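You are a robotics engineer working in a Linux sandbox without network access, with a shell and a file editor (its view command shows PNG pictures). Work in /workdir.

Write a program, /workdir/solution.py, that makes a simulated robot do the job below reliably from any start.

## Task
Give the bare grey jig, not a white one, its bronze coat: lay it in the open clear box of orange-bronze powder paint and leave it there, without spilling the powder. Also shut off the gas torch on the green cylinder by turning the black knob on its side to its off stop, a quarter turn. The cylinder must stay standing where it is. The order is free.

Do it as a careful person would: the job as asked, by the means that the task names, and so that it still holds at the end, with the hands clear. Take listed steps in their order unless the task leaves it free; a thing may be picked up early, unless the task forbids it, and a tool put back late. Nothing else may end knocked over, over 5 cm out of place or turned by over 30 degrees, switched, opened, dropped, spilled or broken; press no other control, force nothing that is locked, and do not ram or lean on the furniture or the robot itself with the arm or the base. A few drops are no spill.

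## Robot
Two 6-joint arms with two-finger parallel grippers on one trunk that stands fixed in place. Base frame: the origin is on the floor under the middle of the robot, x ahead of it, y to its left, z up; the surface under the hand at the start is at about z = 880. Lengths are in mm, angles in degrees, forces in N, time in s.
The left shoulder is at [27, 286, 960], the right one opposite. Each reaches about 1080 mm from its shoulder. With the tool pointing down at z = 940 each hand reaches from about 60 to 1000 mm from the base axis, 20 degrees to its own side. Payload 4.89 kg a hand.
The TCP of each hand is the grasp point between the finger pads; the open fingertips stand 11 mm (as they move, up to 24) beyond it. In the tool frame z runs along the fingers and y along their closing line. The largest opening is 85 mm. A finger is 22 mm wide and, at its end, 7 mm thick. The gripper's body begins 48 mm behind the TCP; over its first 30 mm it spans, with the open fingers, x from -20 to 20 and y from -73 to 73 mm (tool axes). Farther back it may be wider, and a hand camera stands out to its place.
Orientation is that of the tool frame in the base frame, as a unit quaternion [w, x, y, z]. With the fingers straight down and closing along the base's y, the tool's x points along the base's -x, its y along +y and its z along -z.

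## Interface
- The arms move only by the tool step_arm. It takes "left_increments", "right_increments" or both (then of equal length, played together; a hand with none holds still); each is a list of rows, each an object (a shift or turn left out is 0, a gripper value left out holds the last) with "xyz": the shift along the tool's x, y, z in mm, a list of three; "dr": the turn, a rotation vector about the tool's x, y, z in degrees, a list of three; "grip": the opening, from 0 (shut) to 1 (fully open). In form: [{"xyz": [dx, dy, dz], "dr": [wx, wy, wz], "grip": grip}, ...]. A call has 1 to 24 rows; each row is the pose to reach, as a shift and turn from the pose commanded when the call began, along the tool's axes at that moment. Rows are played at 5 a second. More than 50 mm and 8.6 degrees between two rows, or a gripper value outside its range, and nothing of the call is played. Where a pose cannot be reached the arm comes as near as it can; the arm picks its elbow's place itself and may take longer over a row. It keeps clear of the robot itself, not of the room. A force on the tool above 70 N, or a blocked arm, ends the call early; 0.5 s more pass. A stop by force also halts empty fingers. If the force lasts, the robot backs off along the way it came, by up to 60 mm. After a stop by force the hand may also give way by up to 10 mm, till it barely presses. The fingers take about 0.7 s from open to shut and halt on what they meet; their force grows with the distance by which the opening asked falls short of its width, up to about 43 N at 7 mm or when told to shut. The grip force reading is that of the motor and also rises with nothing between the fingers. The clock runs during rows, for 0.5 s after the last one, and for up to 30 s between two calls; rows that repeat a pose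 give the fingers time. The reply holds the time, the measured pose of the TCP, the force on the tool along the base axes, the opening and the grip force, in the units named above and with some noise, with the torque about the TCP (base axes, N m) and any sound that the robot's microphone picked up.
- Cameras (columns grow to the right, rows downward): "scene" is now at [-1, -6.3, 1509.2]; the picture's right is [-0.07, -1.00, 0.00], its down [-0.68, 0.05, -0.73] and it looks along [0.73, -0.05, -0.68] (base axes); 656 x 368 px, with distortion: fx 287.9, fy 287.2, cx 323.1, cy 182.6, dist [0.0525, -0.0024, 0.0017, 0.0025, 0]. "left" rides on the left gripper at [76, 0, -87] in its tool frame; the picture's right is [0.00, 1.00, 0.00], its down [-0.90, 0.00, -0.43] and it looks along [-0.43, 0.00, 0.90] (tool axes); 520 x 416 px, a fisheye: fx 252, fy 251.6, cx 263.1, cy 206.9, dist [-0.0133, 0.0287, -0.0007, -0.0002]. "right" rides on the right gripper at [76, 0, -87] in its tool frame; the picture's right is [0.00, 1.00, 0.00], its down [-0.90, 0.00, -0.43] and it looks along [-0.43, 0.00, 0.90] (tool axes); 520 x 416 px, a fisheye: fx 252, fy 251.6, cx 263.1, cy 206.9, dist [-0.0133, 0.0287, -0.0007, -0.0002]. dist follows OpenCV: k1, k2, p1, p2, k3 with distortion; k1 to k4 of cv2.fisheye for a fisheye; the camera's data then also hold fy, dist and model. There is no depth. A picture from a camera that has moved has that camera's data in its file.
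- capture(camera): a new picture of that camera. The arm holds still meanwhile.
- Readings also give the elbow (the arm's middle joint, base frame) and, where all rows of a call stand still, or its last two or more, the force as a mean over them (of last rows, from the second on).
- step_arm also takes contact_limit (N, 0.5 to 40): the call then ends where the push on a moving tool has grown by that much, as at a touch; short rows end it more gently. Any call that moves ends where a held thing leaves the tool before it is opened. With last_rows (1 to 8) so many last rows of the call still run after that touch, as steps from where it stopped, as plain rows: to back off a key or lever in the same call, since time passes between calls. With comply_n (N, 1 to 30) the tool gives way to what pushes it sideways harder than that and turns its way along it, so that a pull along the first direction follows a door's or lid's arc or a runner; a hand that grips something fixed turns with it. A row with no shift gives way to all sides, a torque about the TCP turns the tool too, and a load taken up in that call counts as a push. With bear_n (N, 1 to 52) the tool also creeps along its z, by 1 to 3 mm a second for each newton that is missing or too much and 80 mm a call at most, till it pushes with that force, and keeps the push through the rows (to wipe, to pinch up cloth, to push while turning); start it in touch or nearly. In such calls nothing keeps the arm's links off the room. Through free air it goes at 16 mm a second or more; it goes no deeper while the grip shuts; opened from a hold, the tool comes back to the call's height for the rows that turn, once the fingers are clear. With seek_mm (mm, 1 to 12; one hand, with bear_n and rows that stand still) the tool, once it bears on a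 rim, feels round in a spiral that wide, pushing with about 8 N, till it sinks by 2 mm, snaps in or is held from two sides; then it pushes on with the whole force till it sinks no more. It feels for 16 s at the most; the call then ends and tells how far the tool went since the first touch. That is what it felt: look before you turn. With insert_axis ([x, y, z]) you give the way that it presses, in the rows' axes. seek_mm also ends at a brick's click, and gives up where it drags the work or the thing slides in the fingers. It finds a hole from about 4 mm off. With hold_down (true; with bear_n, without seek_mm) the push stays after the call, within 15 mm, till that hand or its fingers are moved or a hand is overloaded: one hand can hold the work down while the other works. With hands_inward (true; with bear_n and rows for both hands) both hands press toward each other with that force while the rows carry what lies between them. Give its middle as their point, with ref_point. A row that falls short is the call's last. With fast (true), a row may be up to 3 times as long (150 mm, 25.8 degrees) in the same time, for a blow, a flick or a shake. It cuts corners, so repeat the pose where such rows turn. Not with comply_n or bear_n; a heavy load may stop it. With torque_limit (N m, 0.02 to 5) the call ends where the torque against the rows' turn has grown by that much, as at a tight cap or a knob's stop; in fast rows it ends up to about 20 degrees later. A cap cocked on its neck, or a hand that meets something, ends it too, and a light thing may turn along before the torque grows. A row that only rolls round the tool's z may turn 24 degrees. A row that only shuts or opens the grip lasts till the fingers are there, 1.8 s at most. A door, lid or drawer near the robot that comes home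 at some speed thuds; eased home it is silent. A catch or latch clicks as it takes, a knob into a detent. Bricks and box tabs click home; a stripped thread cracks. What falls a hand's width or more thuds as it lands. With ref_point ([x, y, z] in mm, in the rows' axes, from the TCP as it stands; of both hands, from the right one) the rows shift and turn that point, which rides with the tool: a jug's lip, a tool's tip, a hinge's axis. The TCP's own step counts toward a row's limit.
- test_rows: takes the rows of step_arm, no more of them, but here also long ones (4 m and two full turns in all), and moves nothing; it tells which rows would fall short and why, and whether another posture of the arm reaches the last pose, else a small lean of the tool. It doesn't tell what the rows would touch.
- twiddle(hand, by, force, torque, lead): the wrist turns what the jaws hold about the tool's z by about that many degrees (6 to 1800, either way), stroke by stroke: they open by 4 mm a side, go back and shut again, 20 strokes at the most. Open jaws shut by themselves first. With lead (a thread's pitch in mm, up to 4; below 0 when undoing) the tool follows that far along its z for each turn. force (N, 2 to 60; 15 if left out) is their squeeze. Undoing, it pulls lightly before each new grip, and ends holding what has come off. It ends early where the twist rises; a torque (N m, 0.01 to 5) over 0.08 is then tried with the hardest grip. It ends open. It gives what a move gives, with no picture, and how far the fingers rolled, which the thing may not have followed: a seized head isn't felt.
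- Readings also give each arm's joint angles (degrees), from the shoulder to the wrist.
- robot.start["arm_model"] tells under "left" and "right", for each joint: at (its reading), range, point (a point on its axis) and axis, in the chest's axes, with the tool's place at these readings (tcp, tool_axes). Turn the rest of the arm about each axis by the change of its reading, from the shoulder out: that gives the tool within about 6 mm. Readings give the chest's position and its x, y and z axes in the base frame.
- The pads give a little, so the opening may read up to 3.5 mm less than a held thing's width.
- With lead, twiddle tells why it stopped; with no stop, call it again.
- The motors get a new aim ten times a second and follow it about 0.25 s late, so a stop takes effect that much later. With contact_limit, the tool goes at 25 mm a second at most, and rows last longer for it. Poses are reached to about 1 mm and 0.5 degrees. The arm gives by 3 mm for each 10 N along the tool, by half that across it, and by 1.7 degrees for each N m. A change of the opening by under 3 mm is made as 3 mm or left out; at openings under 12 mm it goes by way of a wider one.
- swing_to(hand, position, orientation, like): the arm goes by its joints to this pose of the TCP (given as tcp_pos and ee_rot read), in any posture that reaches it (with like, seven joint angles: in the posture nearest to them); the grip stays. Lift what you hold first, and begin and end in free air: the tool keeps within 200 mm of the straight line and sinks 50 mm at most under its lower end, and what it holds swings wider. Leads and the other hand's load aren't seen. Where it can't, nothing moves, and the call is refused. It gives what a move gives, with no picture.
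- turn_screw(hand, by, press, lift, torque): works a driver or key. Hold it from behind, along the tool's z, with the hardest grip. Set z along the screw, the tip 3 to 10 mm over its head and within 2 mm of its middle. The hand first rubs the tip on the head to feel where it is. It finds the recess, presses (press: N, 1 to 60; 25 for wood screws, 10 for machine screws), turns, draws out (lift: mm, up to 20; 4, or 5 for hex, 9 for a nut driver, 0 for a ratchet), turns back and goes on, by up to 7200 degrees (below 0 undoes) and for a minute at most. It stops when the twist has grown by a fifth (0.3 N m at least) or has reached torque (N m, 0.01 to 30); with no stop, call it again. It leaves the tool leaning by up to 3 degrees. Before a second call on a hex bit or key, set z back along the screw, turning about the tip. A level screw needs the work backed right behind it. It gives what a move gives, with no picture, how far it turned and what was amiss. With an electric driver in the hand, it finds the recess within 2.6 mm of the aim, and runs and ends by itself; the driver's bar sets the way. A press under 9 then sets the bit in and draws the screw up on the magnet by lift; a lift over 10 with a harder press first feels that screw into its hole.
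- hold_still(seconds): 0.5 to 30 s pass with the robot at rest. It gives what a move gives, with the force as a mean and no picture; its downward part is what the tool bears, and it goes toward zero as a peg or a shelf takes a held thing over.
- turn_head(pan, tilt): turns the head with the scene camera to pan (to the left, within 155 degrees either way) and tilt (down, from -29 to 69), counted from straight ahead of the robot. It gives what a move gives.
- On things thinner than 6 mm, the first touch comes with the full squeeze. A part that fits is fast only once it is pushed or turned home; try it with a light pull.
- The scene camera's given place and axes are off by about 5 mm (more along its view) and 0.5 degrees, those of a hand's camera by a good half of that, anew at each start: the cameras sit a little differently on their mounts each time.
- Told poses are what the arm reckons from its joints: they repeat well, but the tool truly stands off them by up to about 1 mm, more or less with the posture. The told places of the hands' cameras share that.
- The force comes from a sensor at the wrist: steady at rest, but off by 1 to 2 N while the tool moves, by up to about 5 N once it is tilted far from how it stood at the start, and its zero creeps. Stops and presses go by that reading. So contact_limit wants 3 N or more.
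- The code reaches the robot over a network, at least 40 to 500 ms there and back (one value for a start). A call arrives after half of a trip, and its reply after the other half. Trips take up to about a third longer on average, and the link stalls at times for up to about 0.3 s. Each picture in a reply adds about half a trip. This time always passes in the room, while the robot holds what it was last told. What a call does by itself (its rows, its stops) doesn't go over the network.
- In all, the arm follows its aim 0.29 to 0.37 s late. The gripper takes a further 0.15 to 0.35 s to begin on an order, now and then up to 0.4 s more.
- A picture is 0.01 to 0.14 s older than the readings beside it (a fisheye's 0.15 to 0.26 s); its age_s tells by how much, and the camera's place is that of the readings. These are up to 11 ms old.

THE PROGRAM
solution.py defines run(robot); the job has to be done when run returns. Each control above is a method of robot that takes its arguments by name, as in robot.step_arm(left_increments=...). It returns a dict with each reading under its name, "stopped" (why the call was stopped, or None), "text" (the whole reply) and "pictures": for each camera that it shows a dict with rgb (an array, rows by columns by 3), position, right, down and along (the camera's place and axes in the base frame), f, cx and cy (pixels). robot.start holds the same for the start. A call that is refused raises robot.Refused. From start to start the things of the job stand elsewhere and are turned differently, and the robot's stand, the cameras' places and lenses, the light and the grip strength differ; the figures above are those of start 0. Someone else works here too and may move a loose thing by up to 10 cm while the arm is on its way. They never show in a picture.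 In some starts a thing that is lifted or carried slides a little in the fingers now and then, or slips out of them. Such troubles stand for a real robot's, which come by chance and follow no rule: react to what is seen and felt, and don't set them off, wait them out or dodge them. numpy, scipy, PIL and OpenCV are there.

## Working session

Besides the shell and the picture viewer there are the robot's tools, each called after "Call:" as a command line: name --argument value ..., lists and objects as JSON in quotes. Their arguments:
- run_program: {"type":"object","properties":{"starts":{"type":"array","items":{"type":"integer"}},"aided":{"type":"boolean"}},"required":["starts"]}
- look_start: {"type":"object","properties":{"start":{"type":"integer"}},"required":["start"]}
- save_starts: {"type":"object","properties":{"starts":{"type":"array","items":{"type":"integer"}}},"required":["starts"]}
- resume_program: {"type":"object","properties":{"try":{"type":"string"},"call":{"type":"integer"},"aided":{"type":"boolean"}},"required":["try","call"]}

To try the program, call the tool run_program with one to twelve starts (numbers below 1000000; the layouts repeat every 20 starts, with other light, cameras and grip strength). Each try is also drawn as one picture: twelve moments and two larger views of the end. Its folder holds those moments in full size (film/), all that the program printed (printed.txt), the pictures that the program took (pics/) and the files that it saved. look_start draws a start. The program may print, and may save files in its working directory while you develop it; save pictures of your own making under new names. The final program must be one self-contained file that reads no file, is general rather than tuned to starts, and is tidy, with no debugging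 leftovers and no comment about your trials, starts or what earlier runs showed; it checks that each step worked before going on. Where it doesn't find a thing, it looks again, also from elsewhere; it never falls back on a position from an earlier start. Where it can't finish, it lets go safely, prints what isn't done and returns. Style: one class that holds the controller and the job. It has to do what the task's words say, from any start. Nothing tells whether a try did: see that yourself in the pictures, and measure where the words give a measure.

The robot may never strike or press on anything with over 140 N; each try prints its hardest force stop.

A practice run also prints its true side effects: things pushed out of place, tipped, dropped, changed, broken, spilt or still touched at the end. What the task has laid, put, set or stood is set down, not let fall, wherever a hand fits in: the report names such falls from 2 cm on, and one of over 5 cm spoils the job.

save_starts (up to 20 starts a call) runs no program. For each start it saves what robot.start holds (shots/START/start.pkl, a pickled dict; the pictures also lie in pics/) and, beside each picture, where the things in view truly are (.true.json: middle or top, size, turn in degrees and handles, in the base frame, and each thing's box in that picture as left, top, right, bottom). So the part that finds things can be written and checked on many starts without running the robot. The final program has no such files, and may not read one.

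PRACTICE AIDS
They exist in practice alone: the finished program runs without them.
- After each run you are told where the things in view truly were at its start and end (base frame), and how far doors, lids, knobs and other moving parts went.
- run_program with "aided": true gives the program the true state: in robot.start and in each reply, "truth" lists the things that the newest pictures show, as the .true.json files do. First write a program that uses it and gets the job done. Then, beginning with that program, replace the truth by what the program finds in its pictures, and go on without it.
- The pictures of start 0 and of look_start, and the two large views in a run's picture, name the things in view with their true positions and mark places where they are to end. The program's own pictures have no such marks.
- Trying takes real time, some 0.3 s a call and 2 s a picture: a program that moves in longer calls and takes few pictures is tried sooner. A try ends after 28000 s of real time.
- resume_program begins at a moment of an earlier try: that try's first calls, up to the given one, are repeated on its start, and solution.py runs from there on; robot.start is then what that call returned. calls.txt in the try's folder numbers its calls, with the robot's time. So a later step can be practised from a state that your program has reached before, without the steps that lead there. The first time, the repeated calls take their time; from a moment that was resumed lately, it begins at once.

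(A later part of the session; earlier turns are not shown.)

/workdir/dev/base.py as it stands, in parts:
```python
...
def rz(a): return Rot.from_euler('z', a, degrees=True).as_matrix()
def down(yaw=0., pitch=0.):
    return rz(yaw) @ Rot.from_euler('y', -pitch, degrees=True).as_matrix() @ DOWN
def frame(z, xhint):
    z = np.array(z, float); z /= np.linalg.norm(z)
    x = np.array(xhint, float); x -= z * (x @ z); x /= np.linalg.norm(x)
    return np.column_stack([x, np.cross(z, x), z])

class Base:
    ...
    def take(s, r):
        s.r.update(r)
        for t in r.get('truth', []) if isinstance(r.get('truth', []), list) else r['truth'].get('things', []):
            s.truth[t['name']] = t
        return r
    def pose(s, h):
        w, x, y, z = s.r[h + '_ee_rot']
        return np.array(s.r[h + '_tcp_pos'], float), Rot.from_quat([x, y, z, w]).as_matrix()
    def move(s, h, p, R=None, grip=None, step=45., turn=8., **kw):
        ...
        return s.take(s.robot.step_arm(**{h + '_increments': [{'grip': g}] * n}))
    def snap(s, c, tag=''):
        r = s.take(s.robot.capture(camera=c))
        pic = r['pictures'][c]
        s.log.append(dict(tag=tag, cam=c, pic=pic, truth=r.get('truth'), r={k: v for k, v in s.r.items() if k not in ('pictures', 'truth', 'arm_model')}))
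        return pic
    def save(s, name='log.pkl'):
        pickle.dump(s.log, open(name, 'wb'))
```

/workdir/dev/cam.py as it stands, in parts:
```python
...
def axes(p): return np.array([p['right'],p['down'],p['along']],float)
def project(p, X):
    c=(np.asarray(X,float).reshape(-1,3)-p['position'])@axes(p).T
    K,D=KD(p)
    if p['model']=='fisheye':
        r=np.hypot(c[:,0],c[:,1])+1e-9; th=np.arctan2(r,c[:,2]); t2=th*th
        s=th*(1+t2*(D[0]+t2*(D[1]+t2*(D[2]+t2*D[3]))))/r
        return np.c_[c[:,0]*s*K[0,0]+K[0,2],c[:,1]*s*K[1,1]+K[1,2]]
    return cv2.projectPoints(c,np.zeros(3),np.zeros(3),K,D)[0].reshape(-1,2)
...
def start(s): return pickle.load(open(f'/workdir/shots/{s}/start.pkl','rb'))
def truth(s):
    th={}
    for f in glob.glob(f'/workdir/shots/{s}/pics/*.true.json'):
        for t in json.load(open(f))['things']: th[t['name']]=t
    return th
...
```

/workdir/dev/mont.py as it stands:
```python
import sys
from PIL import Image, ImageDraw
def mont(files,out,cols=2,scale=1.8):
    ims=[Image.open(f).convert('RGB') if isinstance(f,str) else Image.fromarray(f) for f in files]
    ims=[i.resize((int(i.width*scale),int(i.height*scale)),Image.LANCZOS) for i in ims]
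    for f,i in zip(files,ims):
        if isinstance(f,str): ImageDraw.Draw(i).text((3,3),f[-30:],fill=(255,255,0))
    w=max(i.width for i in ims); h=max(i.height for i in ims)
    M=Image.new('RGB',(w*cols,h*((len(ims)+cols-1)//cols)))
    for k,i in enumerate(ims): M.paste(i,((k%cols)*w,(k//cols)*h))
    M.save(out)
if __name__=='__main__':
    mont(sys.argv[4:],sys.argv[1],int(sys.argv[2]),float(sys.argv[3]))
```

```bash
cd /workdir; cut -c1-330 runs/003_start0/printed.txt | grep -v -E '^(right|chest|head|left_elbow)' | head -60; ls runs/003_start0/pics/*.png | xargs -n1 basename | tr '\n' ' '
cat > dev/lg.py <<'E'
import pickle,sys
sys.path.insert(0,'/workdir/dev')
from mont import mont
from cam import *
def load(run): return pickle.load(open(glob.glob(f'/workdir/runs/{run}*/log.pkl')[0],'rb'))
E
cd dev; python3 -c "
from lg import *
L=load('003')
print([(i,l['tag']) for i,l in enumerate(L)])
mont([L[i]['pic']['rgb'] for i in (0,1,2,4,6,15)],'../pics/a.png',3,1.25)
mont([l['pic']['rgb'][150:380,140:400] for l in L if l['tag'] in ('jig','box') and l['cam']=='left'],'../pics/b.png',5,1.4)
"
```

```text
[49.4, 41.7, 0.0, 69.2, 147.9, 141.3, 46.2]
[47.2, 48.2, 0.0, 69.1, 162.5, 143.1, 38.5]
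pre 15.0 [744.3, -74.3, 1076.5] F [-5.6, 2.4, 1.6] T [0.24, 0.0, 0.54] w 47.2 0.0 None [] 90.0
at 17.5 [756.9, -114.8, 1076.4] F [-4.9, 1.3, 1.6] T [0.23, 0.0, 0.5] w 47.2 0.1 None [] 90.0
grip 36 19.3 [756.9, -114.8, 1076.4] F [-5.1, 1.4, 1.5] T [0.21, 0.0, 0.51] w 36.3 0.0 None [] 90.0
grip 32 20.6 [756.9, -114.8, 1076.4] F [-5.0, 1.4, 1.7] T [0.25, 0.01, 0.5] w 32.3 0.0 None [] 90.0
grip 28 22.0 [756.5, -114.9, 1076.4] F [-6.8, 0.8, 2.0] T [0.3, 0.02, 0.52] w 28.3 1.1 None [] 89.8
grip 24 23.2 [756.5, -114.0, 1076.7] F [-7.4, 0.8, 1.8] T [0.25, 0.0, 0.42] w 26.0 21.4 None [] 89.8
turn 0 25.2 [756.0, -113.9, 1076.5] F [-7.3, 2.2, 1.1] T [0.13, -0.02, 0.45] w 26.0 20.9 None [] 75.1
None [14.3, 45.9, 0.0, 55.9, 12.1, -28.9, -14.6] {'name': 'propane cylinder', 'centre': [767.0, -153.0, 963.0], 'size': [99.0, 99.0, 166.0], 'yaw': -76.0, 'tilt': 0, 'foot_top_z': [880.0, 1046.0]}
turn 1 27.1 [756.0, -113.9, 1076.3] F [-5.0, 2.2, 0.6] T [0.15, 0.0, 0.35] w 26.0 20.8 None [] 60.3
None [14.3, 45.8, 0.0, 56.2, 12.5, -29.0, -29.3] {'name': 'propane cylinder', 'centre': [768.0, -153.0, 963.0], 'size': [99.0, 99.0, 166.0], 'yaw': -76.0, 'tilt': 0, 'foot_top_z': [880.0, 1045.0]}
turn 2 29.1 [756.3, -113.7, 1076.3] F [-4.5, 1.0, 0.6] T [0.11, -0.04, 0.4] w 26.0 20.5 None [] 44.9
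None [14.3, 45.8, 0.0, 56.0, 12.1, -29.0, -44.8] {'name': 'propane cylinder', 'centre': [768.0, -153.0, 963.0], 'size': [99.0, 99.0, 166.0], 'yaw': -76.0, 'tilt': 0, 'foot_top_z': [880.0, 1045.0]}
turn 3 31.1 [756.2, -113.7, 1076.2] F [-5.1, 3.0, 0.6] T [0.04, -0.03, 0.46] w 26.0 20.6 None [] 30.0
None [14.3, 45.8, 0.0, 56.2, 12.5, -29.0, -59.5] {'name': 'propane cylinder', 'centre': [768.0, -153.0, 963.0], 'size': [99.0, 99.0, 166.0], 'yaw': -76.0, 'tilt': 0, 'foot_top_z': [880.0, 1046.0]}
turn 4 33.0 [756.3, -113.6, 1076.0] F [-5.6, 1.8, 0.9] T [0.03, -0.05, 0.52] w 26.0 21.1 None [] 14.9
None [14.3, 45.8, 0.0, 56.3, 12.8, -29.0, -74.5] {'name': 'propane cylinder', 'centre': [768.0, -153.0, 963.0], 'size': [99.0, 99.0, 166.0], 'yaw': -76.0, 'tilt': 0, 'foot_top_z': [880.0, 1046.0]}
turn 5 35.0 [756.3, -113.6, 1075.9] F [-5.2, 1.7, 0.8] T [-0.01, 0.0, 0.49] w 26.0 20.3 None [] -0.0
None [14.3, 45.6, 0.0, 56.6, 13.1, -29.3, -89.3] {'name': 'propane cylinder', 'centre': [768.0, -153.0, 963.0], 'size': [99.0, 99.0, 166.0], 'yaw': -76.0, 'tilt': 0, 'foot_top_z': [880.0, 1045.0]}
turn 6 37.4 [756.3, -113.6, 1075.8] F [-3.9, 1.0, 2.1] T [0.23, 0.28, 0.36] w 25.6 19.5 None [] -0.0
None [14.3, 45.7, 0.0, 56.3, 12.5, -29.2, -103.9] {'name': 'propane cylinder', 'centre': [768.0, -153.0, 963.0], 'size': [99.0, 99.0, 166.0], 'yaw': -76.0, 'tilt': 0, 'foot_top_z': [880.0, 1046.0]}
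open 39.0 [756.3, -113.6, 1075.8] F [-4.2, 1.2, 1.7] T [0.26, 0.0, 0.4] w 46.8 0.1 None [] -0.0
back 40.1 [740.2, -55.0, 1076.9] F [-4.4, 1.1, 1.8] T [0.27, -0.01, 0.42] w 46.8 0.1 None [] -0.0
above 51.0 [441.7, 142.4, 929.2] F [-0.6, -1.1, 0.1] T [0.14, -0.07, 0.01] w 33.6 0.1 None [] -0.0
STOP stopped in row 7 (left hand): the force on the tool changed by as much as was asked; the commanded pose now lies on the row's line, as far along as the tool got
touch 53.3 [442.3, 141.0, 903.6] F [0.3, -0.6, 1.4] T [0.05, 0.0, -0.02] w 34.0 0.0 stopped in row 7 (left hand): the force on the tool changed by as much as was asked; the commanded pose now lies on the row's line, as far along as the tool got [] -0.0
t: 53.3
left_tcp_pos: [442.3, 141.0, 903.6]
left_ee_rot: [-0.001, -0.523, 0.852, 0.0]
left_ft_force: [0.3, -0.6, 1.4]
left_ft_torque: [0.05, 0.0, -0.02]
left_gripper_width: 34.0
left_gripper_force: 0.0
left_joint angles: [19.6, 5.7, 0.0, 121.6, 127.2, 89.9, 82.7]
left joints allow a turn about the tool's z of: [250.0, -90.0]
stopped in row 7 (left hand): the force on the tool changed by as much as was asked; the commanded pose now lies on the row's line, as far along as the tool got
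up 54.3 [442.3, 141.1, 905.7] F [-0.2, -0.5, 0.3] T [0.05, -0.02, -0.02] w 33.6 0.1 None [] -0.0
shut 56.2 [442.3, 141.1, 905.6] F [0.7, -0.2, 0.5] T [0.01, 0.11, -0.01] w 17.2 42.6 None [] -0.0
lift 58.0 [441.3, 141.5, 960.1] F [-0.4, 0.0, -0.5] T [0.0, -0.05, -0.02] w 17.2 43.3 None [] -0.0
{'name': 'bare jig', 'centre': [435.0, 130.0, 938.0], 'size': [54.0, 10.0, 20.0], 'yaw': 70.0, 'tilt': 85, 'foot_top_z': [930.0, 946.0]}
carry 62.6 [600.7, 100.2, 960.1] F [-0.5, 0.9, 0.1] T [-0.15, -0.06, -0.01] w 17.2 42.6 None [] -0.0
over 64.7 [833.9, -11.8, 960.4] F [-1.2, -0.1, 0.4] T [-0.01, -0.16, 0.0] w 9.2 43.0 None [] -0.0
down 67.4 [834.8, -12.0, 934.6] F [-0.5, -0.8, 0.3] T [0.11, -0.05, 0.01] w 9.2 42.3 None [] -0.0
{'name': 'bare jig', 'centre': [829.0, 3.0, 924.0], 'size': [54.0, 10.0, 20.0], 'yaw': -70.0, 'tilt': 24, 'foot_top_z': [906.0, 943.0]}
down 69.2 [835.5, -12.0, 925.1] F [-0.2, -0.1, 0.5] T [-0.01, -0.01, 0.01] w 9.2 42.8 None [] -0.0
{'name': 'bare jig', 'centre': [830.0, 3.0, 915.0], 'size': [54.0, 10.0, 20.0], 'yaw': -70.0, 'tilt': 23, 'foot_top_z': [896.0, 934.0]}
down 70.6 [834.5, -12.0, 920.2] F [-0.3, 0.3, 0.7] T [-0.04, -0.04, 0.0] w 9.2 43.2 None [] -0.0
{'name': 'bare jig', 'centre': [829.0, 3.0, 910.0], 'size': [54.0, 10.0, 20.0], 'yaw': -70.0, 'tilt': 23, 'foot_top_z': [891.0, 929.0]}
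down 72.0 [834.4, -11.9, 915.2] F [-0.6, -0.8, 0.5] T [0.11, -0.09, 0.01] w 9.2 42.6 None [] -0.0
{'name': 'bare jig', 'centre': [829.0, 3.0, 905.0], 'size': [54.0, 10.0, 20.0], 'yaw': -70.0, 'tilt': 23, 'foot_top_z': [886.0, 924.0]}
down 73.4 [835.3, -10.9, 910.2] F [-0.1, 0.1, 1.2] T [-0.03, -0.01, 0.0] w 9.2 43.3 None [] -0.0
{'name': 'bare jig', 'centre': [830.0, 4.0, 900.0], 'size': [54.0, 10.0, 20.0], 'yaw': -70.0, 'tilt': 23, 'foot_top_z': [881.0, 919.0]}
STOP stopped in row 2 (left hand): the force on the tool changed by as much as was asked; the commanded pose now lies on the row's line, as far along as the tool got
down 74.8 [835.0, -11.7, 908.1] F [-0.8, 0.3, 0.9] T [-0.04, -0.1, 0.01] w 9.2 42.9 stopped in row 2 (left hand): the force on the tool changed by as much as was asked; the commanded pose now lies on the row's line, as far along as the tool got [] -0.0
{'name': 'bare jig', 'centre': [829.0, 3.0, 898.0], 'size': [54.0, 10.0, 20.0], 'yaw': -70.0, 'tilt': 23, 'foot_top_z': [879.0, 917.0]}
open 76.4 [834.9, -11.7, 908.4] F [-0.6, 0.2, 0.5] T [-0.05, -0.08, 0.0] w 25.6 0.0 None [] -0.0
{'name': 'bare jig', 'centre': [830.0, 2.0, 894.0], 'size': [54.0, 10.0, 20.0], 'yaw': -64.0, 'tilt': 38, 'foot_top_z': [881.0, 907.0]}
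000_left.png 000_right.png 000_scene.png 003_left.png 006_left.png 008_left.png 013_left.png 016_left.png 017_scene.png 023_left.png 025_left.png 027_left.png 030_left.png 032_left.png 034_left.png 037_left.png 039_left.png 043_left.png 045_left.png 051_left.png 054_left.png 057_left.png 059_left.png 063_left.png 065_left.png 068_left.png 070_left.png 072_left.png 074_left.png 077_left.png 079_left.png 081_left.png 084_scene.png [(0, 'side'), (1, 'side'), (2, 'side'), (3, 'k'), (4, 'k'), (5, ''), (6, 'k'), (7, 'turn'), (8, 'turn'), (9, 'turn'), (10, 'turn'), (11, 'turn'), (12, 'turn'), (13, 'turn'), (14, 'k'), (15, 'k'), (16, 'jig'), (17, 'jig'), (18, 'jig'), (19, 'jig'), (20, 'box'), (21, 'box'), (22, 'box'), (23, 'box'), (24, 'box'), (25, 'box'), (26, 'box'), (27, 'box'), (28, 'box'), (29, '')]
```

View /workdir/pics/a.png

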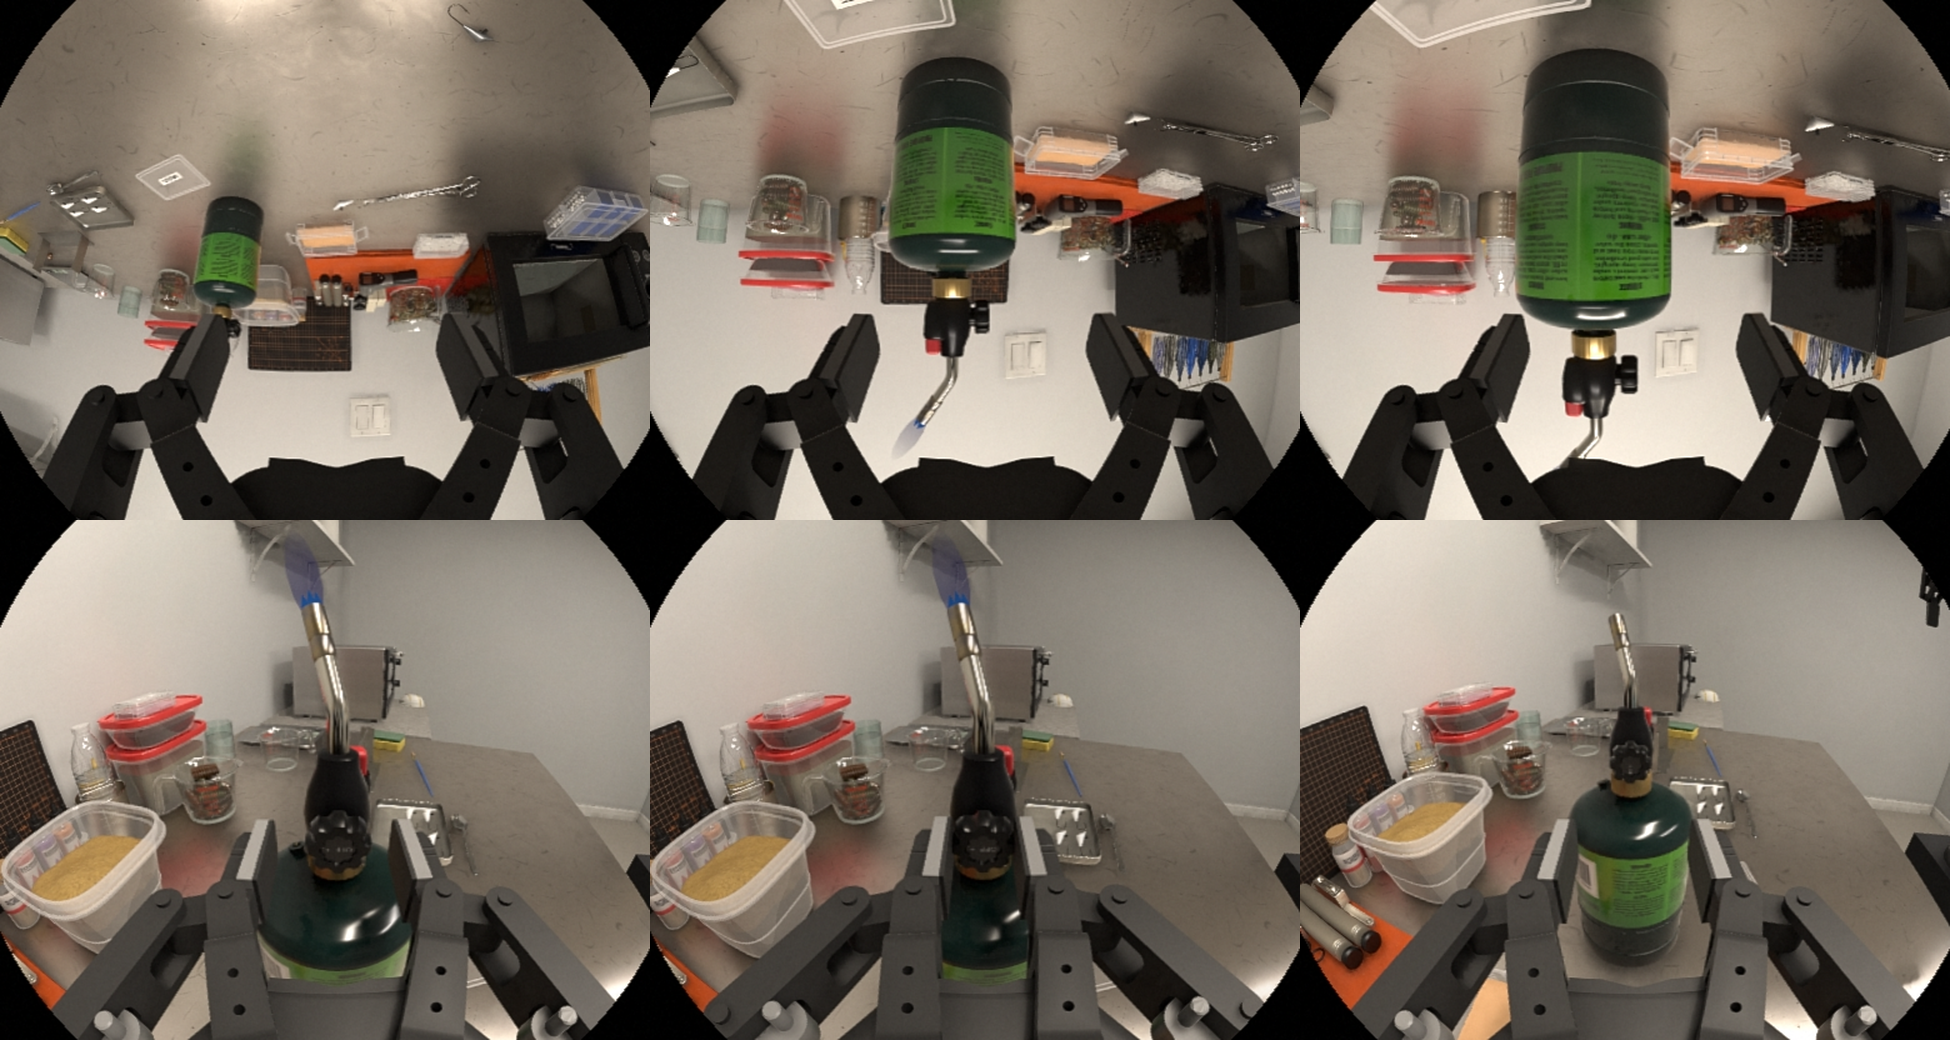

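View /workdir/pics/b.png

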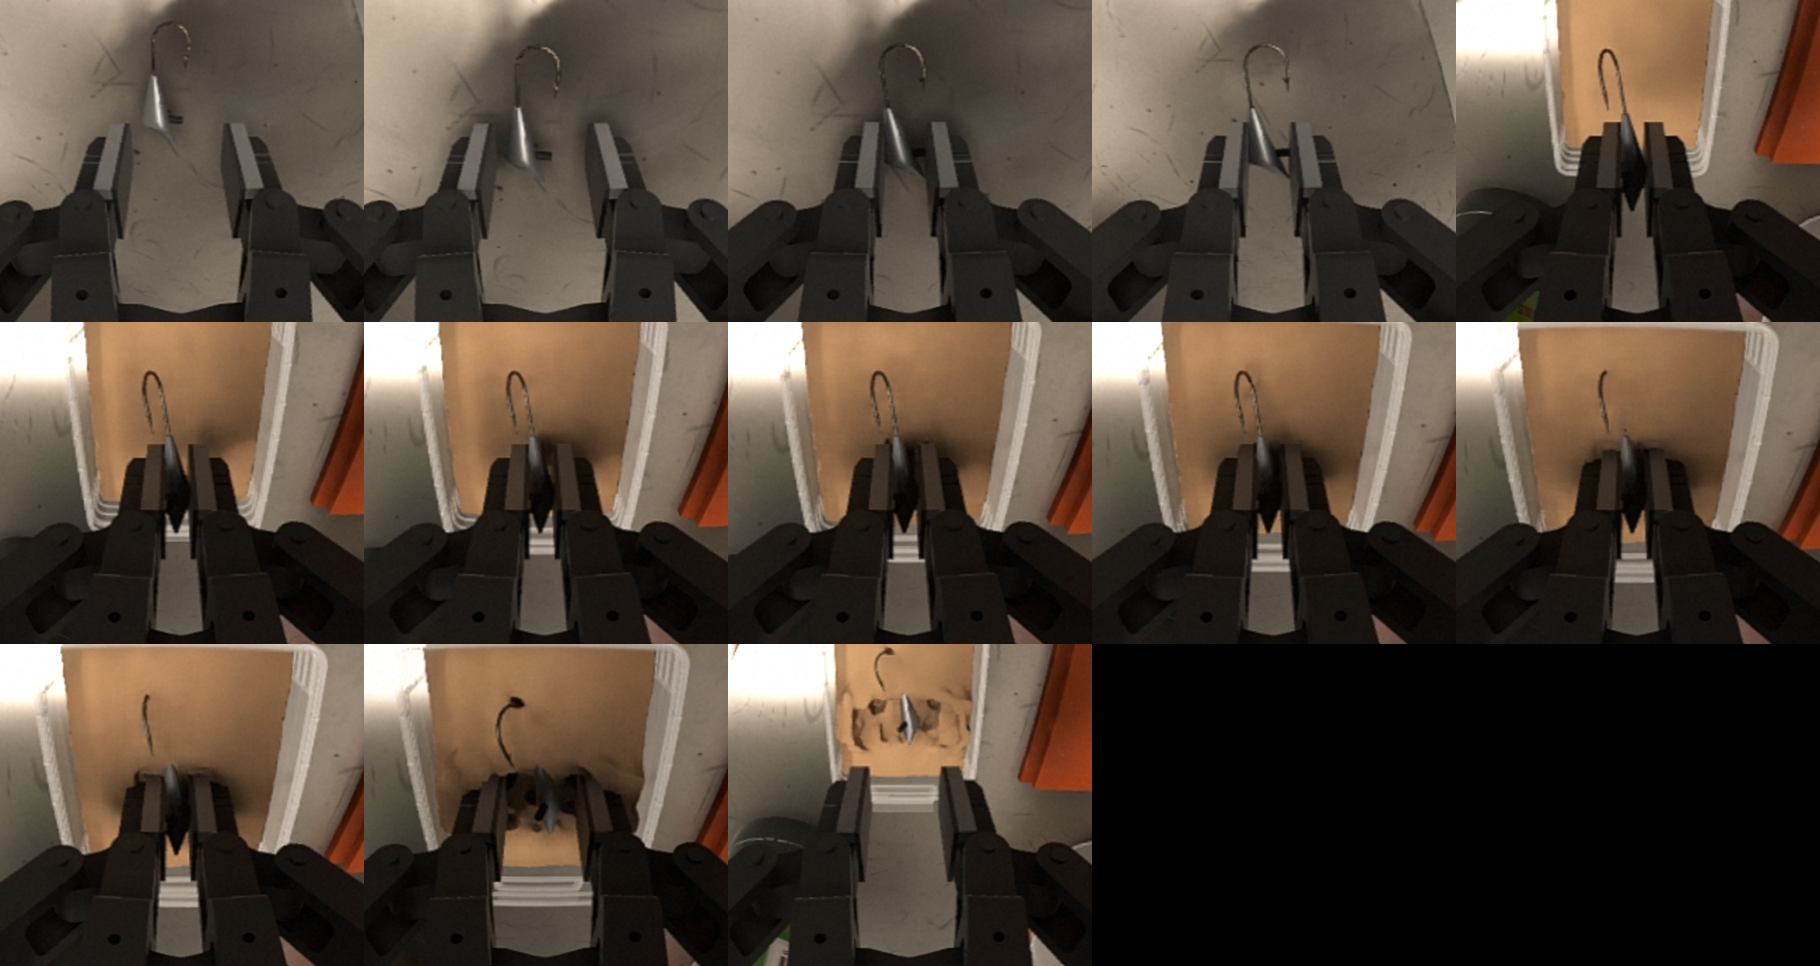

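```bash
cd /workdir/dev; python3 -c "
from lg import *
from base import *
L=load('002')
l=L[1]; p=l['pic']
w,x,y,z=l['r']['left_ee_rot']; R=Rot.from_quat([x,y,z,w]).as_matrix(); t=np.array(l['r']['left_tcp_pos'])
print(R.T@(p['position']-t), axes(p)@R)
for l2 in L:
    if l2['cam']=='left':
        w,x,y,z=l2['r']['left_ee_rot']; R2=Rot.from_quat([x,y,z,w]).as_matrix(); print((R2.T@(l2['pic']['position']-np.array(l2['r']['left_tcp_pos']))).round(2), (axes(l2['pic'])@R2)[2].round(4))
S=7
im=cv2.resize((255*(p['rgb']/255.)**.6).astype(np.uint8)[235:385,120:410],None,fx=S,fy=S,interpolation=cv2.INTER_CUBIC)
for sg in (-1,1):
    P=np.array([[a,sg*b,c] for a in (-11,11) for b in (42.6,49.6) for c in (11,-26.5)])
    uv=(project(p,P@R.T+t)-[120,235]+.5)*S-.5
    for i in range(8):
        for j in range(i):
            if (P[i]!=P[j]).sum()==1: cv2.line(im,tuple(uv[i].astype(int)),tuple(uv[j].astype(int)),(255,0,0),1)
mont([im],'../pics/a.png',1,.9)
"
```

```text
[ 7.64000208e+01  2.07999584e-02 -8.67999792e+01] [[ 8.00001000e-04  1.00000100e+00  7.00001000e-04]
 [-9.02500734e-01  9.66401467e-04 -4.30700734e-01]
 [-4.30699744e-01 -3.43600513e-04  9.02500256e-01]]
[ 7.63e+01  2.00e-02 -8.61e+01] [-0.4309 -0.      0.9024]
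[ 7.64e+01  2.00e-02 -8.68e+01] [-4.307e-01 -3.000e-04  9.025e-01]
[ 7.65e+01 -8.00e-02 -8.64e+01] [-4.308e-01 -3.000e-04  9.024e-01]
[ 7.602e+01  5.000e-02 -8.652e+01] [-4.303e-01 -2.000e-04  9.027e-01]
[ 75.97   0.29 -85.98] [-0.4292  0.0011  0.9031]
[ 76.36   0.31 -86.22] [-4.314e-01  7.000e-04  9.022e-01]
[ 76.14   0.49 -85.72] [-0.4293  0.001   0.9031]
[ 76.25   0.38 -86.36] [-4.311e-01 -4.000e-04  9.022e-01]
[ 75.51  -0.7  -86.31] [-4.313e-01  3.000e-04  9.022e-01]
[ 76.45   0.11 -86.48] [-4.311e-01 -9.000e-04  9.023e-01]
[ 75.6   -0.41 -86.57] [-0.4306  0.0015  0.9025]
[ 76.27  -0.22 -86.5 ] [-4.300e-01 -7.000e-04  9.028e-01]
[ 76.14  -0.11 -86.67] [-0.4308  0.0013  0.9025]
[ 7.614e+01 -5.000e-02 -8.651e+01] [-4.312e-01  3.000e-04  9.022e-01]
```

View /workdir/pics/a.png

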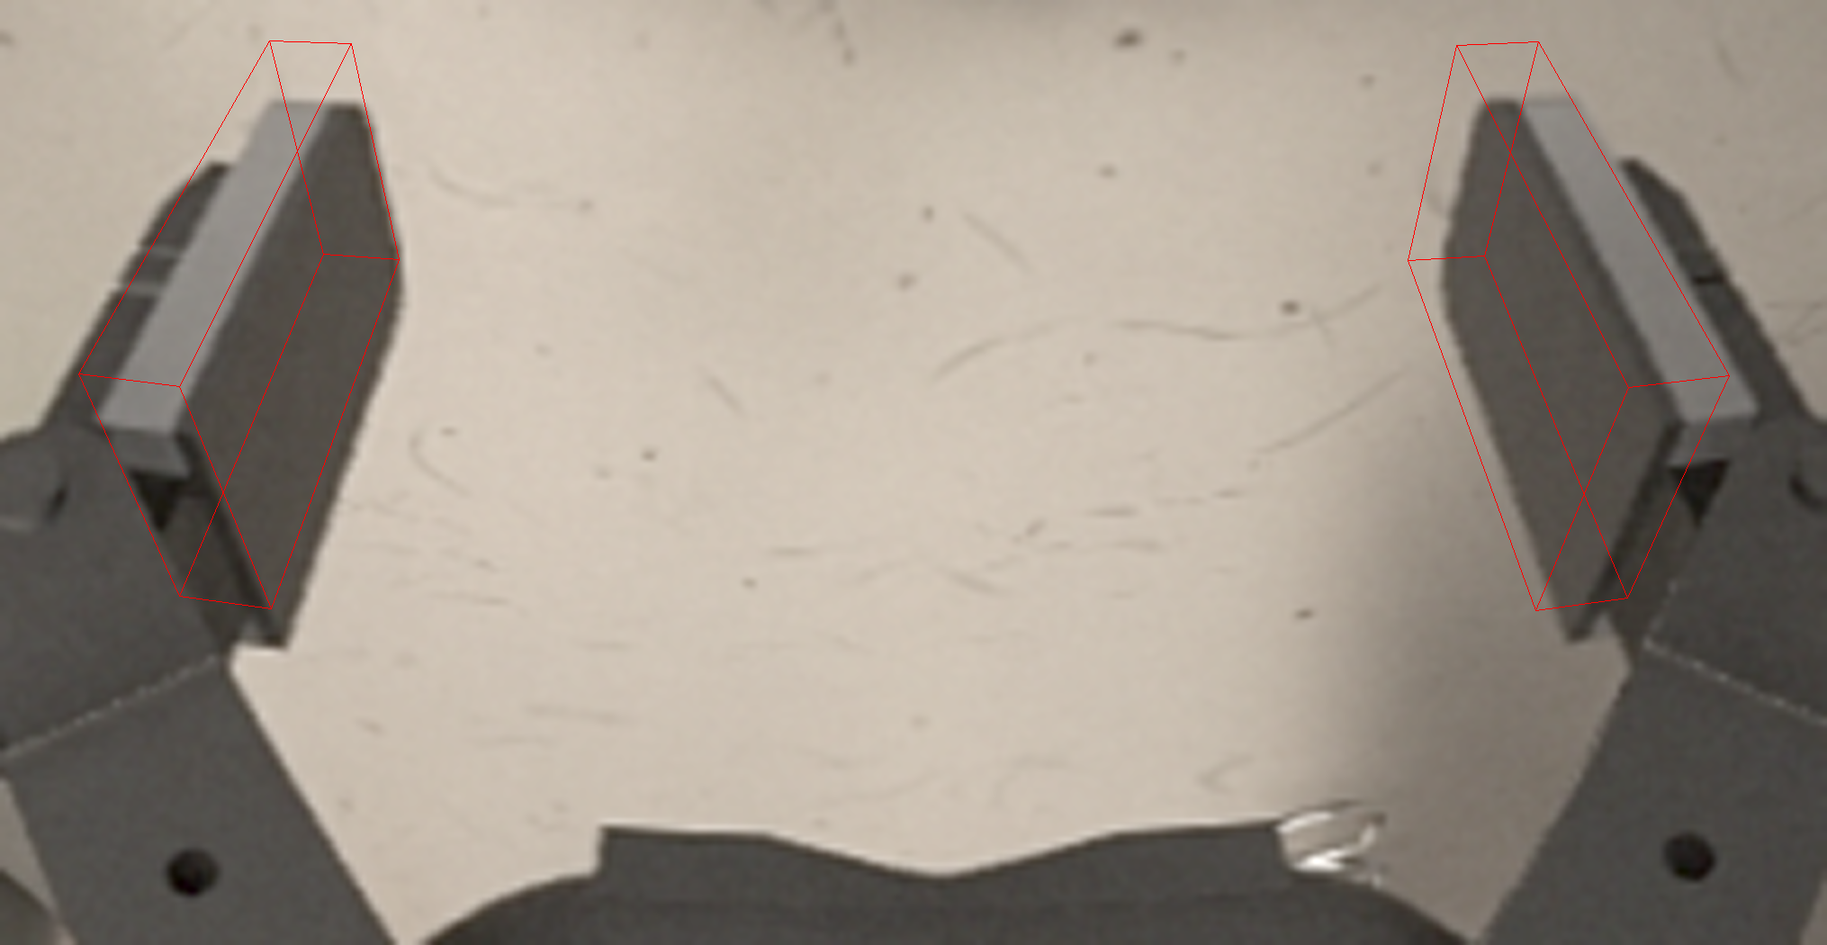

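```bash
cd /workdir; python3 - <<'E'
s=open('dev/base.py').read()
s=s.replace("""    def snap(s, c, tag=''):
""","""    def yawto(s, h, p, y0, y1, pitch=0., **kw):
        p0, _ = s.pose(h); n = int(abs(y1 - y0) // 150) + 1
        for i in range(1, n + 1):
            r = s.move(h, p0 + (np.array(p) - p0) * i / n, down(y0 + (y1 - y0) * i / n, pitch), **kw)
        return r
    def swing(s, h, p, R, like):
        q = Rot.from_matrix(R).as_quat()
        return s.take(s.robot.swing_to(hand=h, position=list(map(float, p)), orientation=[q[3], q[0], q[1], q[2]], like=like))
    def snap(s, c, tag=''):
        s.take(s.robot.hold_still(seconds=0.5))
""")
open('dev/base.py','w').write(s)
E
cat > dev/e3.py <<'E'
def run(robot):
    b = Base(robot)
    rng = np.random.default_rng(int(robot.start['pictures']['scene']['rgb'].sum()))
    b.log.append(dict(tag='start', cam='left', pic=robot.start['pictures']['left'], truth=robot.start['truth'], r={k: v for k, v in robot.start.items() if k not in ('pictures', 'truth')}))
    b.move('right', [300, -520, 1280])
    b.move('left', [300, 520, 1280])
    b.take(robot.turn_head(pan=0, tilt=45)); b.snap('scene', 'head')
    J = np.array(b.truth['bare jig']['centre']); jy = b.truth['bare jig']['yaw']
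    B = np.array(b.truth['bronze powder box']['centre']); by = b.truth['bronze powder box']['yaw']
    K = np.array(b.truth['gas valve knob']['centre']); ax = np.array([-.2588, .9659, 0])
    C = K - ax * 22.5
    for y in (330, 110, -110):
        b.move('left', [480, y, 1060], down(0, 10)); b.snap('left', 'survey')
    e = rng.normal(0, 5, 3) * [1, 1, 0]
    for a in (20, -10, -40):
        d = rz(a) @ [1, 0, 0]
        b.move('left', C + e - d * 110 + [0, 0, -10], down(a, 60)); b.snap('left', 'side'); print(b.r['left_joint angles'], b.r['left_tcp_pos'])
    b.move('left', C + [-200, 150, 80], down(-40, 40))
    e = rng.normal(0, 2, 3); Rk = frame(-rz(rng.normal(0, 3)) @ ax, [0, 0, 1])
    b.swing('left', K + ax * 130 + [-60, 0, 100], Rk, [15, 35, 0, 60, 10, -31, 0])
    b.move('left', K + e + ax * 70, Rk @ rz(-90)); b.snap('left', 'face')
    b.move('left', K + e + ax * 70, Rk); b.snap('left', 'face')
    b.move('left', K + e + ax * 70, Rk @ rz(90)); b.snap('left', 'face')
    b.move('left', K + ax * 130 + [-60, 0, 100], Rk)
    b.swing('left', [500, 150, 1150], down(), [15, 0, 0, 85, 80, 90, 15])
    e = rng.normal(0, 8, 3) * [1, 1, 0]
    b.move('left', [min(B[0], 600), B[1] + 60, 1100], down(-30))
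    b.move('left', B + e + [-30, 25, 130], down(-30)); b.snap('left', 'box')
    ty = (by + 135) % 180 - 135
    b.move('left', B + e + [0, 0, 70], down(ty), grip=.12); b.snap('left', 'box')
    b.move('left', [min(B[0] - 100, 600), B[1] + 60, 1000], down(0), grip=1)
    W = K + [-29, 168, 0]
    b.move('left', [W[0], W[1], 960], down(0)); b.snap('left', 'white')
    b.move('left', [min(W[0] - 150, J[0]), W[1], 980], down(0))
    e = rng.normal(0, 6, 3) * [1, 1, 0]
    b.move('left', [J[0] + e[0] - 0, J[1] + e[1], 960], down(0)); b.snap('left', 'jig')
    gy = (jy + 180 + 10) % 360 - 190
    gy = float(np.clip(gy, -175, 140))
    u = rz(jy) @ [1, 0, 0]; G = J + u * 13
    b.yawto('left', [G[0], G[1], 935], 0, gy, grip=.45); b.snap('left', 'jig')
    b.move('left', [G[0], G[1], 915], down(gy)); b.snap('left', 'jig')
    print(b.r['left_joint angles'], sorted(robot.capture(camera='left').keys()))
    b.save()
E
cat dev/base.py dev/e3.py > solution.py
```

```text
(no output)
```

Call:
run_program --starts '[0,2,13]' --aided true

```text
start 0: the program ran to its end; ended at 77 s after 58 calls; force stops 0; side effects: none; picture: runs/004_start0/film.png
truly, at the start (base frame, mm): bare jig middle [439.0, 129.0, 883.0], turned 63.0 degrees; bronze powder box middle [833.0, 0.0, 896.0], turned -81.0 degrees; gas valve knob middle [761.0, -132.0, 1076.0], turned to 90.0 degrees (shut 0.0, open 180.0); locking forceps middle [694.0, 142.0, 886.0], turned -76.0 degrees
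truly, at the end (base frame, mm): bare jig middle [439.0, 129.0, 883.0], turned 63.0 degrees; bronze powder box middle [833.0, 0.0, 896.0], turned -81.0 degrees; gas valve knob middle [761.0, -132.0, 1076.0], turned to 90.0 degrees (shut 0.0, open 180.0); locking forceps middle [694.0, 142.0, 886.0], turned -76.0 degrees; forceps ring handle middle [706.0, 164.0, 885.0], turned to 0.0 degrees (shut 0.0, open 24.0); jig middle [732.0, 36.0, 889.0], turned -76.0 degrees; bead string middle [685.0, 431.0, 888.0], turned -89.0 degrees; bead string middle [685.0, 435.0, 896.0], turned -89.0 degrees; powder box latch middle [823.0, 65.0, 891.0], turned to 115.0 degrees (shut 0.0, open 115.0); bead string middle [686.0, 444.0, 896.0], turned -89.0 degrees; bead string middle [748.0, 432.0, 888.0], turned -89.0 degrees; bead string middle [746.0, 436.0, 896.0], turned -89.0 degrees; powder box latch middle [870.0, 173.0, 902.0], turned to -0.0 degrees (shut 0.0, open 115.0); bead string middle [746.0, 445.0, 896.0], turned -89.0 degrees; skirt collar pack middle [685.0, 496.0, 897.0], turned -89.0 degrees; pearl white powder box lid middle [866.0, 223.0, 903.0], turned -86.0 degrees
truly, parts that move: gas valve knob turns from 0 (shut) to 180 (open) degrees: 90 at the start, 90 to 90 on the way, 90 at the end; forceps ring handle turns from 0 (shut) to 24 (open) degrees: 0 at the start, 0 to 0 on the way, 0 at the end; bead box lid turns from 0 (shut) to 110 (open) degrees: -0 at the start, -0 to -0 on the way, -0 at the end; igniter button slides from 0 (shut) to 5 (open) mm: -0 at the start, -0 to -0 on the way, -0 at the end; powder box latch turns from 0 (shut) to 115 (open) degrees: 115 at the start, 115 to 115 on the way, 115 at the end; powder box latch turns from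 0 (shut) to 115 (open) degrees: 115 at the start, 115 to 115 on the way, 115 at the end; powder box latch turns from 0 (shut) to 115 (open) degrees: -0 at the start, -0 to -0 on the way, -0 at the end; injector plunger slides from 0 (shut) to 125 (open) mm: -0 at the start, -0 to -0 on the way, -0 at the end
[49.3, 49.1, 0.0, 56.1, 136.5, 144.3, 53.1] [667.1, -190.0, 1066.4]
[40.6, 35.3, 0.0, 85.8, 177.0, 115.8, 16.5] [662.6, -133.3, 1065.8]
[25.3, 29.4, 0.0, 96.3, 184.9, 77.5, -7.4] [685.9, -82.9, 1065.8]
[19.5, 4.9, 0.0, 120.4, 125.3, 89.9, 82.7] ['pictures', 'stopped', 'taken', 'text', 'truth']

start 2: the program ran to its end; ended at 76 s after 58 calls; force stops 0; side effects: none; picture: runs/004_start2/film.png
truly, at the start (base frame, mm): bare jig middle [476.0, 166.0, 888.0], turned -34.0 degrees; bronze powder box middle [809.0, 109.0, 896.0], turned 83.0 degrees; gas valve knob middle [761.0, -82.0, 1076.0], turned to 90.0 degrees (shut 0.0, open 180.0); igniter button middle [762.0, -119.0, 1096.0], slid to -0.0 (shut 0.0, open 5.0); gas torch middle [769.0, -112.0, 1109.0], turned -75.0 degrees
truly, at the end (base frame, mm): bare jig middle [476.0, 166.0, 888.0], turned -34.0 degrees; bronze powder box middle [809.0, 109.0, 896.0], turned 83.0 degrees; gas valve knob middle [761.0, -82.0, 1076.0], turned to 90.0 degrees (shut 0.0, open 180.0); locking forceps middle [694.0, 192.0, 886.0], turned -76.0 degrees; forceps ring handle middle [706.0, 214.0, 885.0], turned to 0.0 degrees (shut 0.0, open 24.0); jig middle [732.0, 86.0, 889.0], turned -76.0 degrees; powder box latch middle [817.0, 175.0, 891.0], turned to 115.0 degrees (shut 0.0, open 115.0); bead string middle [685.0, 481.0, 888.0], turned -89.0 degrees; bead string middle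 [685.0, 485.0, 896.0], turned -89.0 degrees; bronze powder box lid middle [665.0, -180.0, 881.0], turned -70.0 degrees; propane cylinder middle [767.0, -104.0, 963.0], turned -75.0 degrees; pearl white powder box lid middle [866.0, 273.0, 903.0], turned -86.0 degrees; pearl white powder box middle [866.0, 273.0, 890.0], turned -86.0 degrees; powder box latch middle [862.0, 323.0, 902.0], turned to -0.0 degrees (shut 0.0, open 115.0); bead string middle [748.0, 482.0, 888.0], turned -89.0 degrees; bead string middle [746.0, 486.0, 896.0], turned -89.0 degrees
truly, parts that move: gas valve knob turns from 0 (shut) to 180 (open) degrees: 90 at the start, 90 to 90 on the way, 90 at the end; igniter button slides from 0 (shut) to 5 (open) mm: -0 at the start, -0 to -0 on the way, -0 at the end; forceps ring handle turns from 0 (shut) to 24 (open) degrees: 0 at the start, 0 to 0 on the way, 0 at the end; bead box lid turns from 0 (shut) to 110 (open) degrees: -0 at the start, -0 to -0 on the way, -0 at the end; powder box latch turns from 0 (shut) to 115 (open) degrees: 115 at the start, -0 to 115 on the way, -0 at the end; powder box latch turns from 0 (shut) to 115 (open) degrees: 115 at the start, 115 to 115 on the way, 115 at the end; powder box latch turns from 0 (shut) to 115 (open) degrees: 115 at the start, 115 to 115 on the way, 115 at the end; powder box latch turns from 0 (shut) to 115 (open) degrees: -0 at the start, -0 to -0 on the way, -0 at the end
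[47.1, 44.4, 0.0, 65.2, 143.4, 143.0, 50.2] [668.7, -148.4, 1065.9]
[37.6, 31.7, 0.0, 92.1, 180.6, 113.8, 14.6] [663.1, -90.5, 1065.8]
[21.3, 26.5, 0.0, 101.0, 186.1, 73.9, -9.7] [687.3, -39.8, 1066.3]
[16.0, 8.0, 0.0, 116.9, 125.2, 90.1, -18.0] ['pictures', 'stopped', 'taken', 'text', 'truth']

start 13: the program ran to its end; ended at 89 s after 58 calls; force stops 0; side effects: none; picture: runs/004_start13/film.png
truly, at the start (base frame, mm): bare jig middle [563.0, -222.0, 888.0], turned -55.0 degrees; bronze powder box middle [822.0, 49.0, 896.0], turned -100.0 degrees; gas valve knob middle [761.0, -132.0, 1076.0], turned to 90.0 degrees (shut 0.0, open 180.0); igniter button middle [762.0, -169.0, 1096.0], slid to -0.0 (shut 0.0, open 5.0)
truly, at the end (base frame, mm): bare jig middle [563.0, -222.0, 888.0], turned -55.0 degrees; bronze powder box middle [822.0, 49.0, 896.0], turned -100.0 degrees; bronze powder box lid middle [665.0, -230.0, 881.0], turned -70.0 degrees; jig middle [682.0, -400.0, 887.0], turned -85.0 degrees; propane cylinder middle [767.0, -154.0, 963.0], turned -75.0 degrees; teaspoon middle [635.0, -420.0, 887.0], turned -82.0 degrees; jig middle [713.0, -398.0, 887.0], turned -89.0 degrees; jig tray middle [720.0, -435.0, 887.0], turned -86.0 degrees; gas torch middle [769.0, -162.0, 1109.0], turned -75.0 degrees; jig middle [689.0, -467.0, 887.0], turned -81.0 degrees; jig middle [719.0, -465.0, 887.0], turned -87.0 degrees; jig middle [732.0, 36.0, 889.0], turned -76.0 degrees; locking forceps middle [694.0, 142.0, 886.0], turned -76.0 degrees; forceps ring handle middle [706.0, 164.0, 885.0], turned to 0.0 degrees (shut 0.0, open 24.0)
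truly, parts that move: gas valve knob turns from 0 (shut) to 180 (open) degrees: 90 at the start, 90 to 90 on the way, 90 at the end; igniter button slides from 0 (shut) to 5 (open) mm: -0 at the start, -0 to -0 on the way, -0 at the end; forceps ring handle turns from 0 (shut) to 24 (open) degrees: 0 at the start, 0 to 0 on the way, 0 at the end; bead box lid turns from 0 (shut) to 110 (open) degrees: -0 at the start, -0 to -0 on the way, -0 at the end; microwave door turns from 0 (shut) to 100 (open) degrees: 0 at the start, 0 to 0 on the way, 0 at the end; powder box latch turns from 0 (shut) to 115 (open) degrees: 115 at the start, 115 to 115 on the way, 115 at the end; powder box latch turns from 0 (shut) to 115 (open) degrees: 115 at the start, 115 to 115 on the way, 115 at the end; powder box latch turns from 0 (shut) to 115 (open) degrees: 115 at the start, 115 to 115 on the way, 115 at the end
[49.1, 48.5, 0.0, 57.2, 137.3, 143.5, 52.7] [666.1, -187.9, 1065.4]
[40.7, 35.2, 0.0, 86.0, 177.1, 116.6, 16.5] [661.4, -131.3, 1066.1]
[25.1, 29.1, 0.0, 96.9, 185.1, 77.2, -7.8] [685.0, -79.7, 1065.6]
[42.7, 51.4, 0.0, 48.7, 100.2, 89.7, -12.4] ['pictures', 'stopped', 'taken', 'text', 'truth']
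```

```bash
cd /workdir; ls runs; cd dev; python3 -c "
from lg import *
L=load('005')
mont([l['pic']['rgb'] for l in L[2:]],'../pics/a.png',5,.75)
"
```

```text
002_start0
003_start0
004_start0
004_start13
004_start2Traceback (most recent call last):
  File "<string>", line 3, in <module>
    L=load('005')
  File "/workdir/dev/lg.py", line 5, in load
    def load(run): return pickle.load(open(glob.glob(f'/workdir/runs/{run}*/log.pkl')[0],'rb'))
                                           ~~~~~~~~~~~~~~~~~~~~~~~~~~~~~~~~~~~~~~~~~~^^^
IndexError: list index out of range
```

View /workdir/pics/a.png

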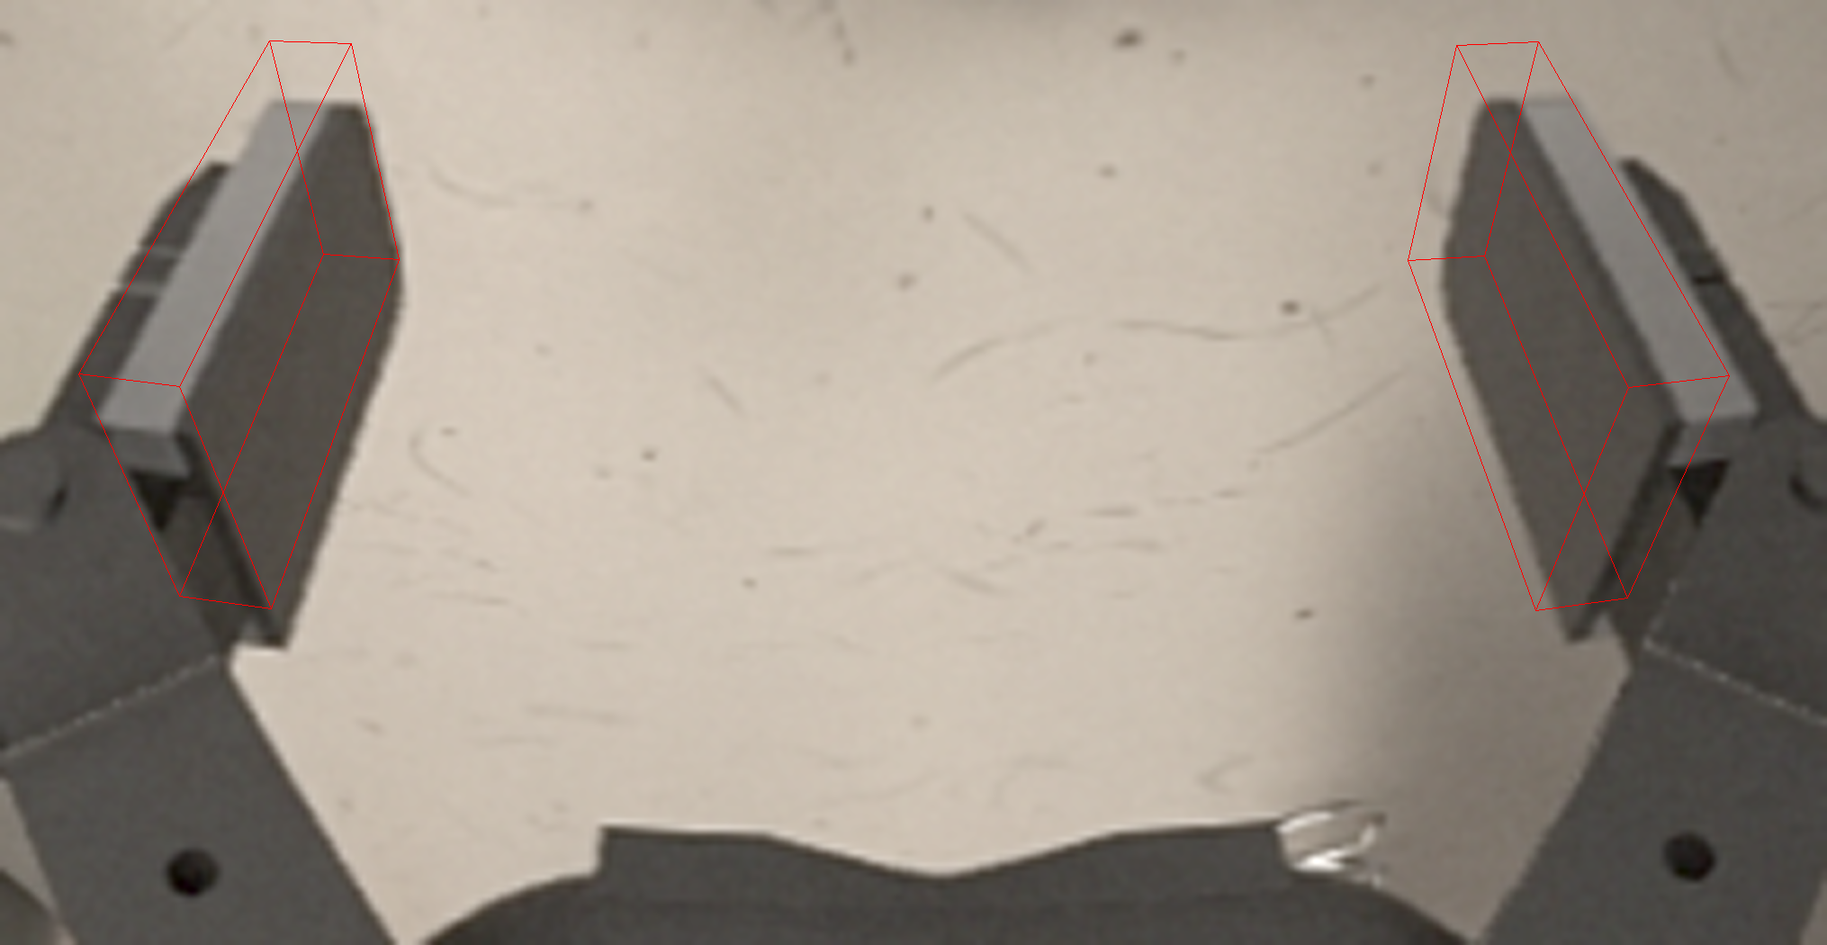

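```bash
cd /workdir/dev; python3 -c "
from lg import *
L=load('004_start2')
mont([l['pic']['rgb'] for l in L[2:]],'../pics/a.png',5,.75)
"
```

```text
(no output)
```

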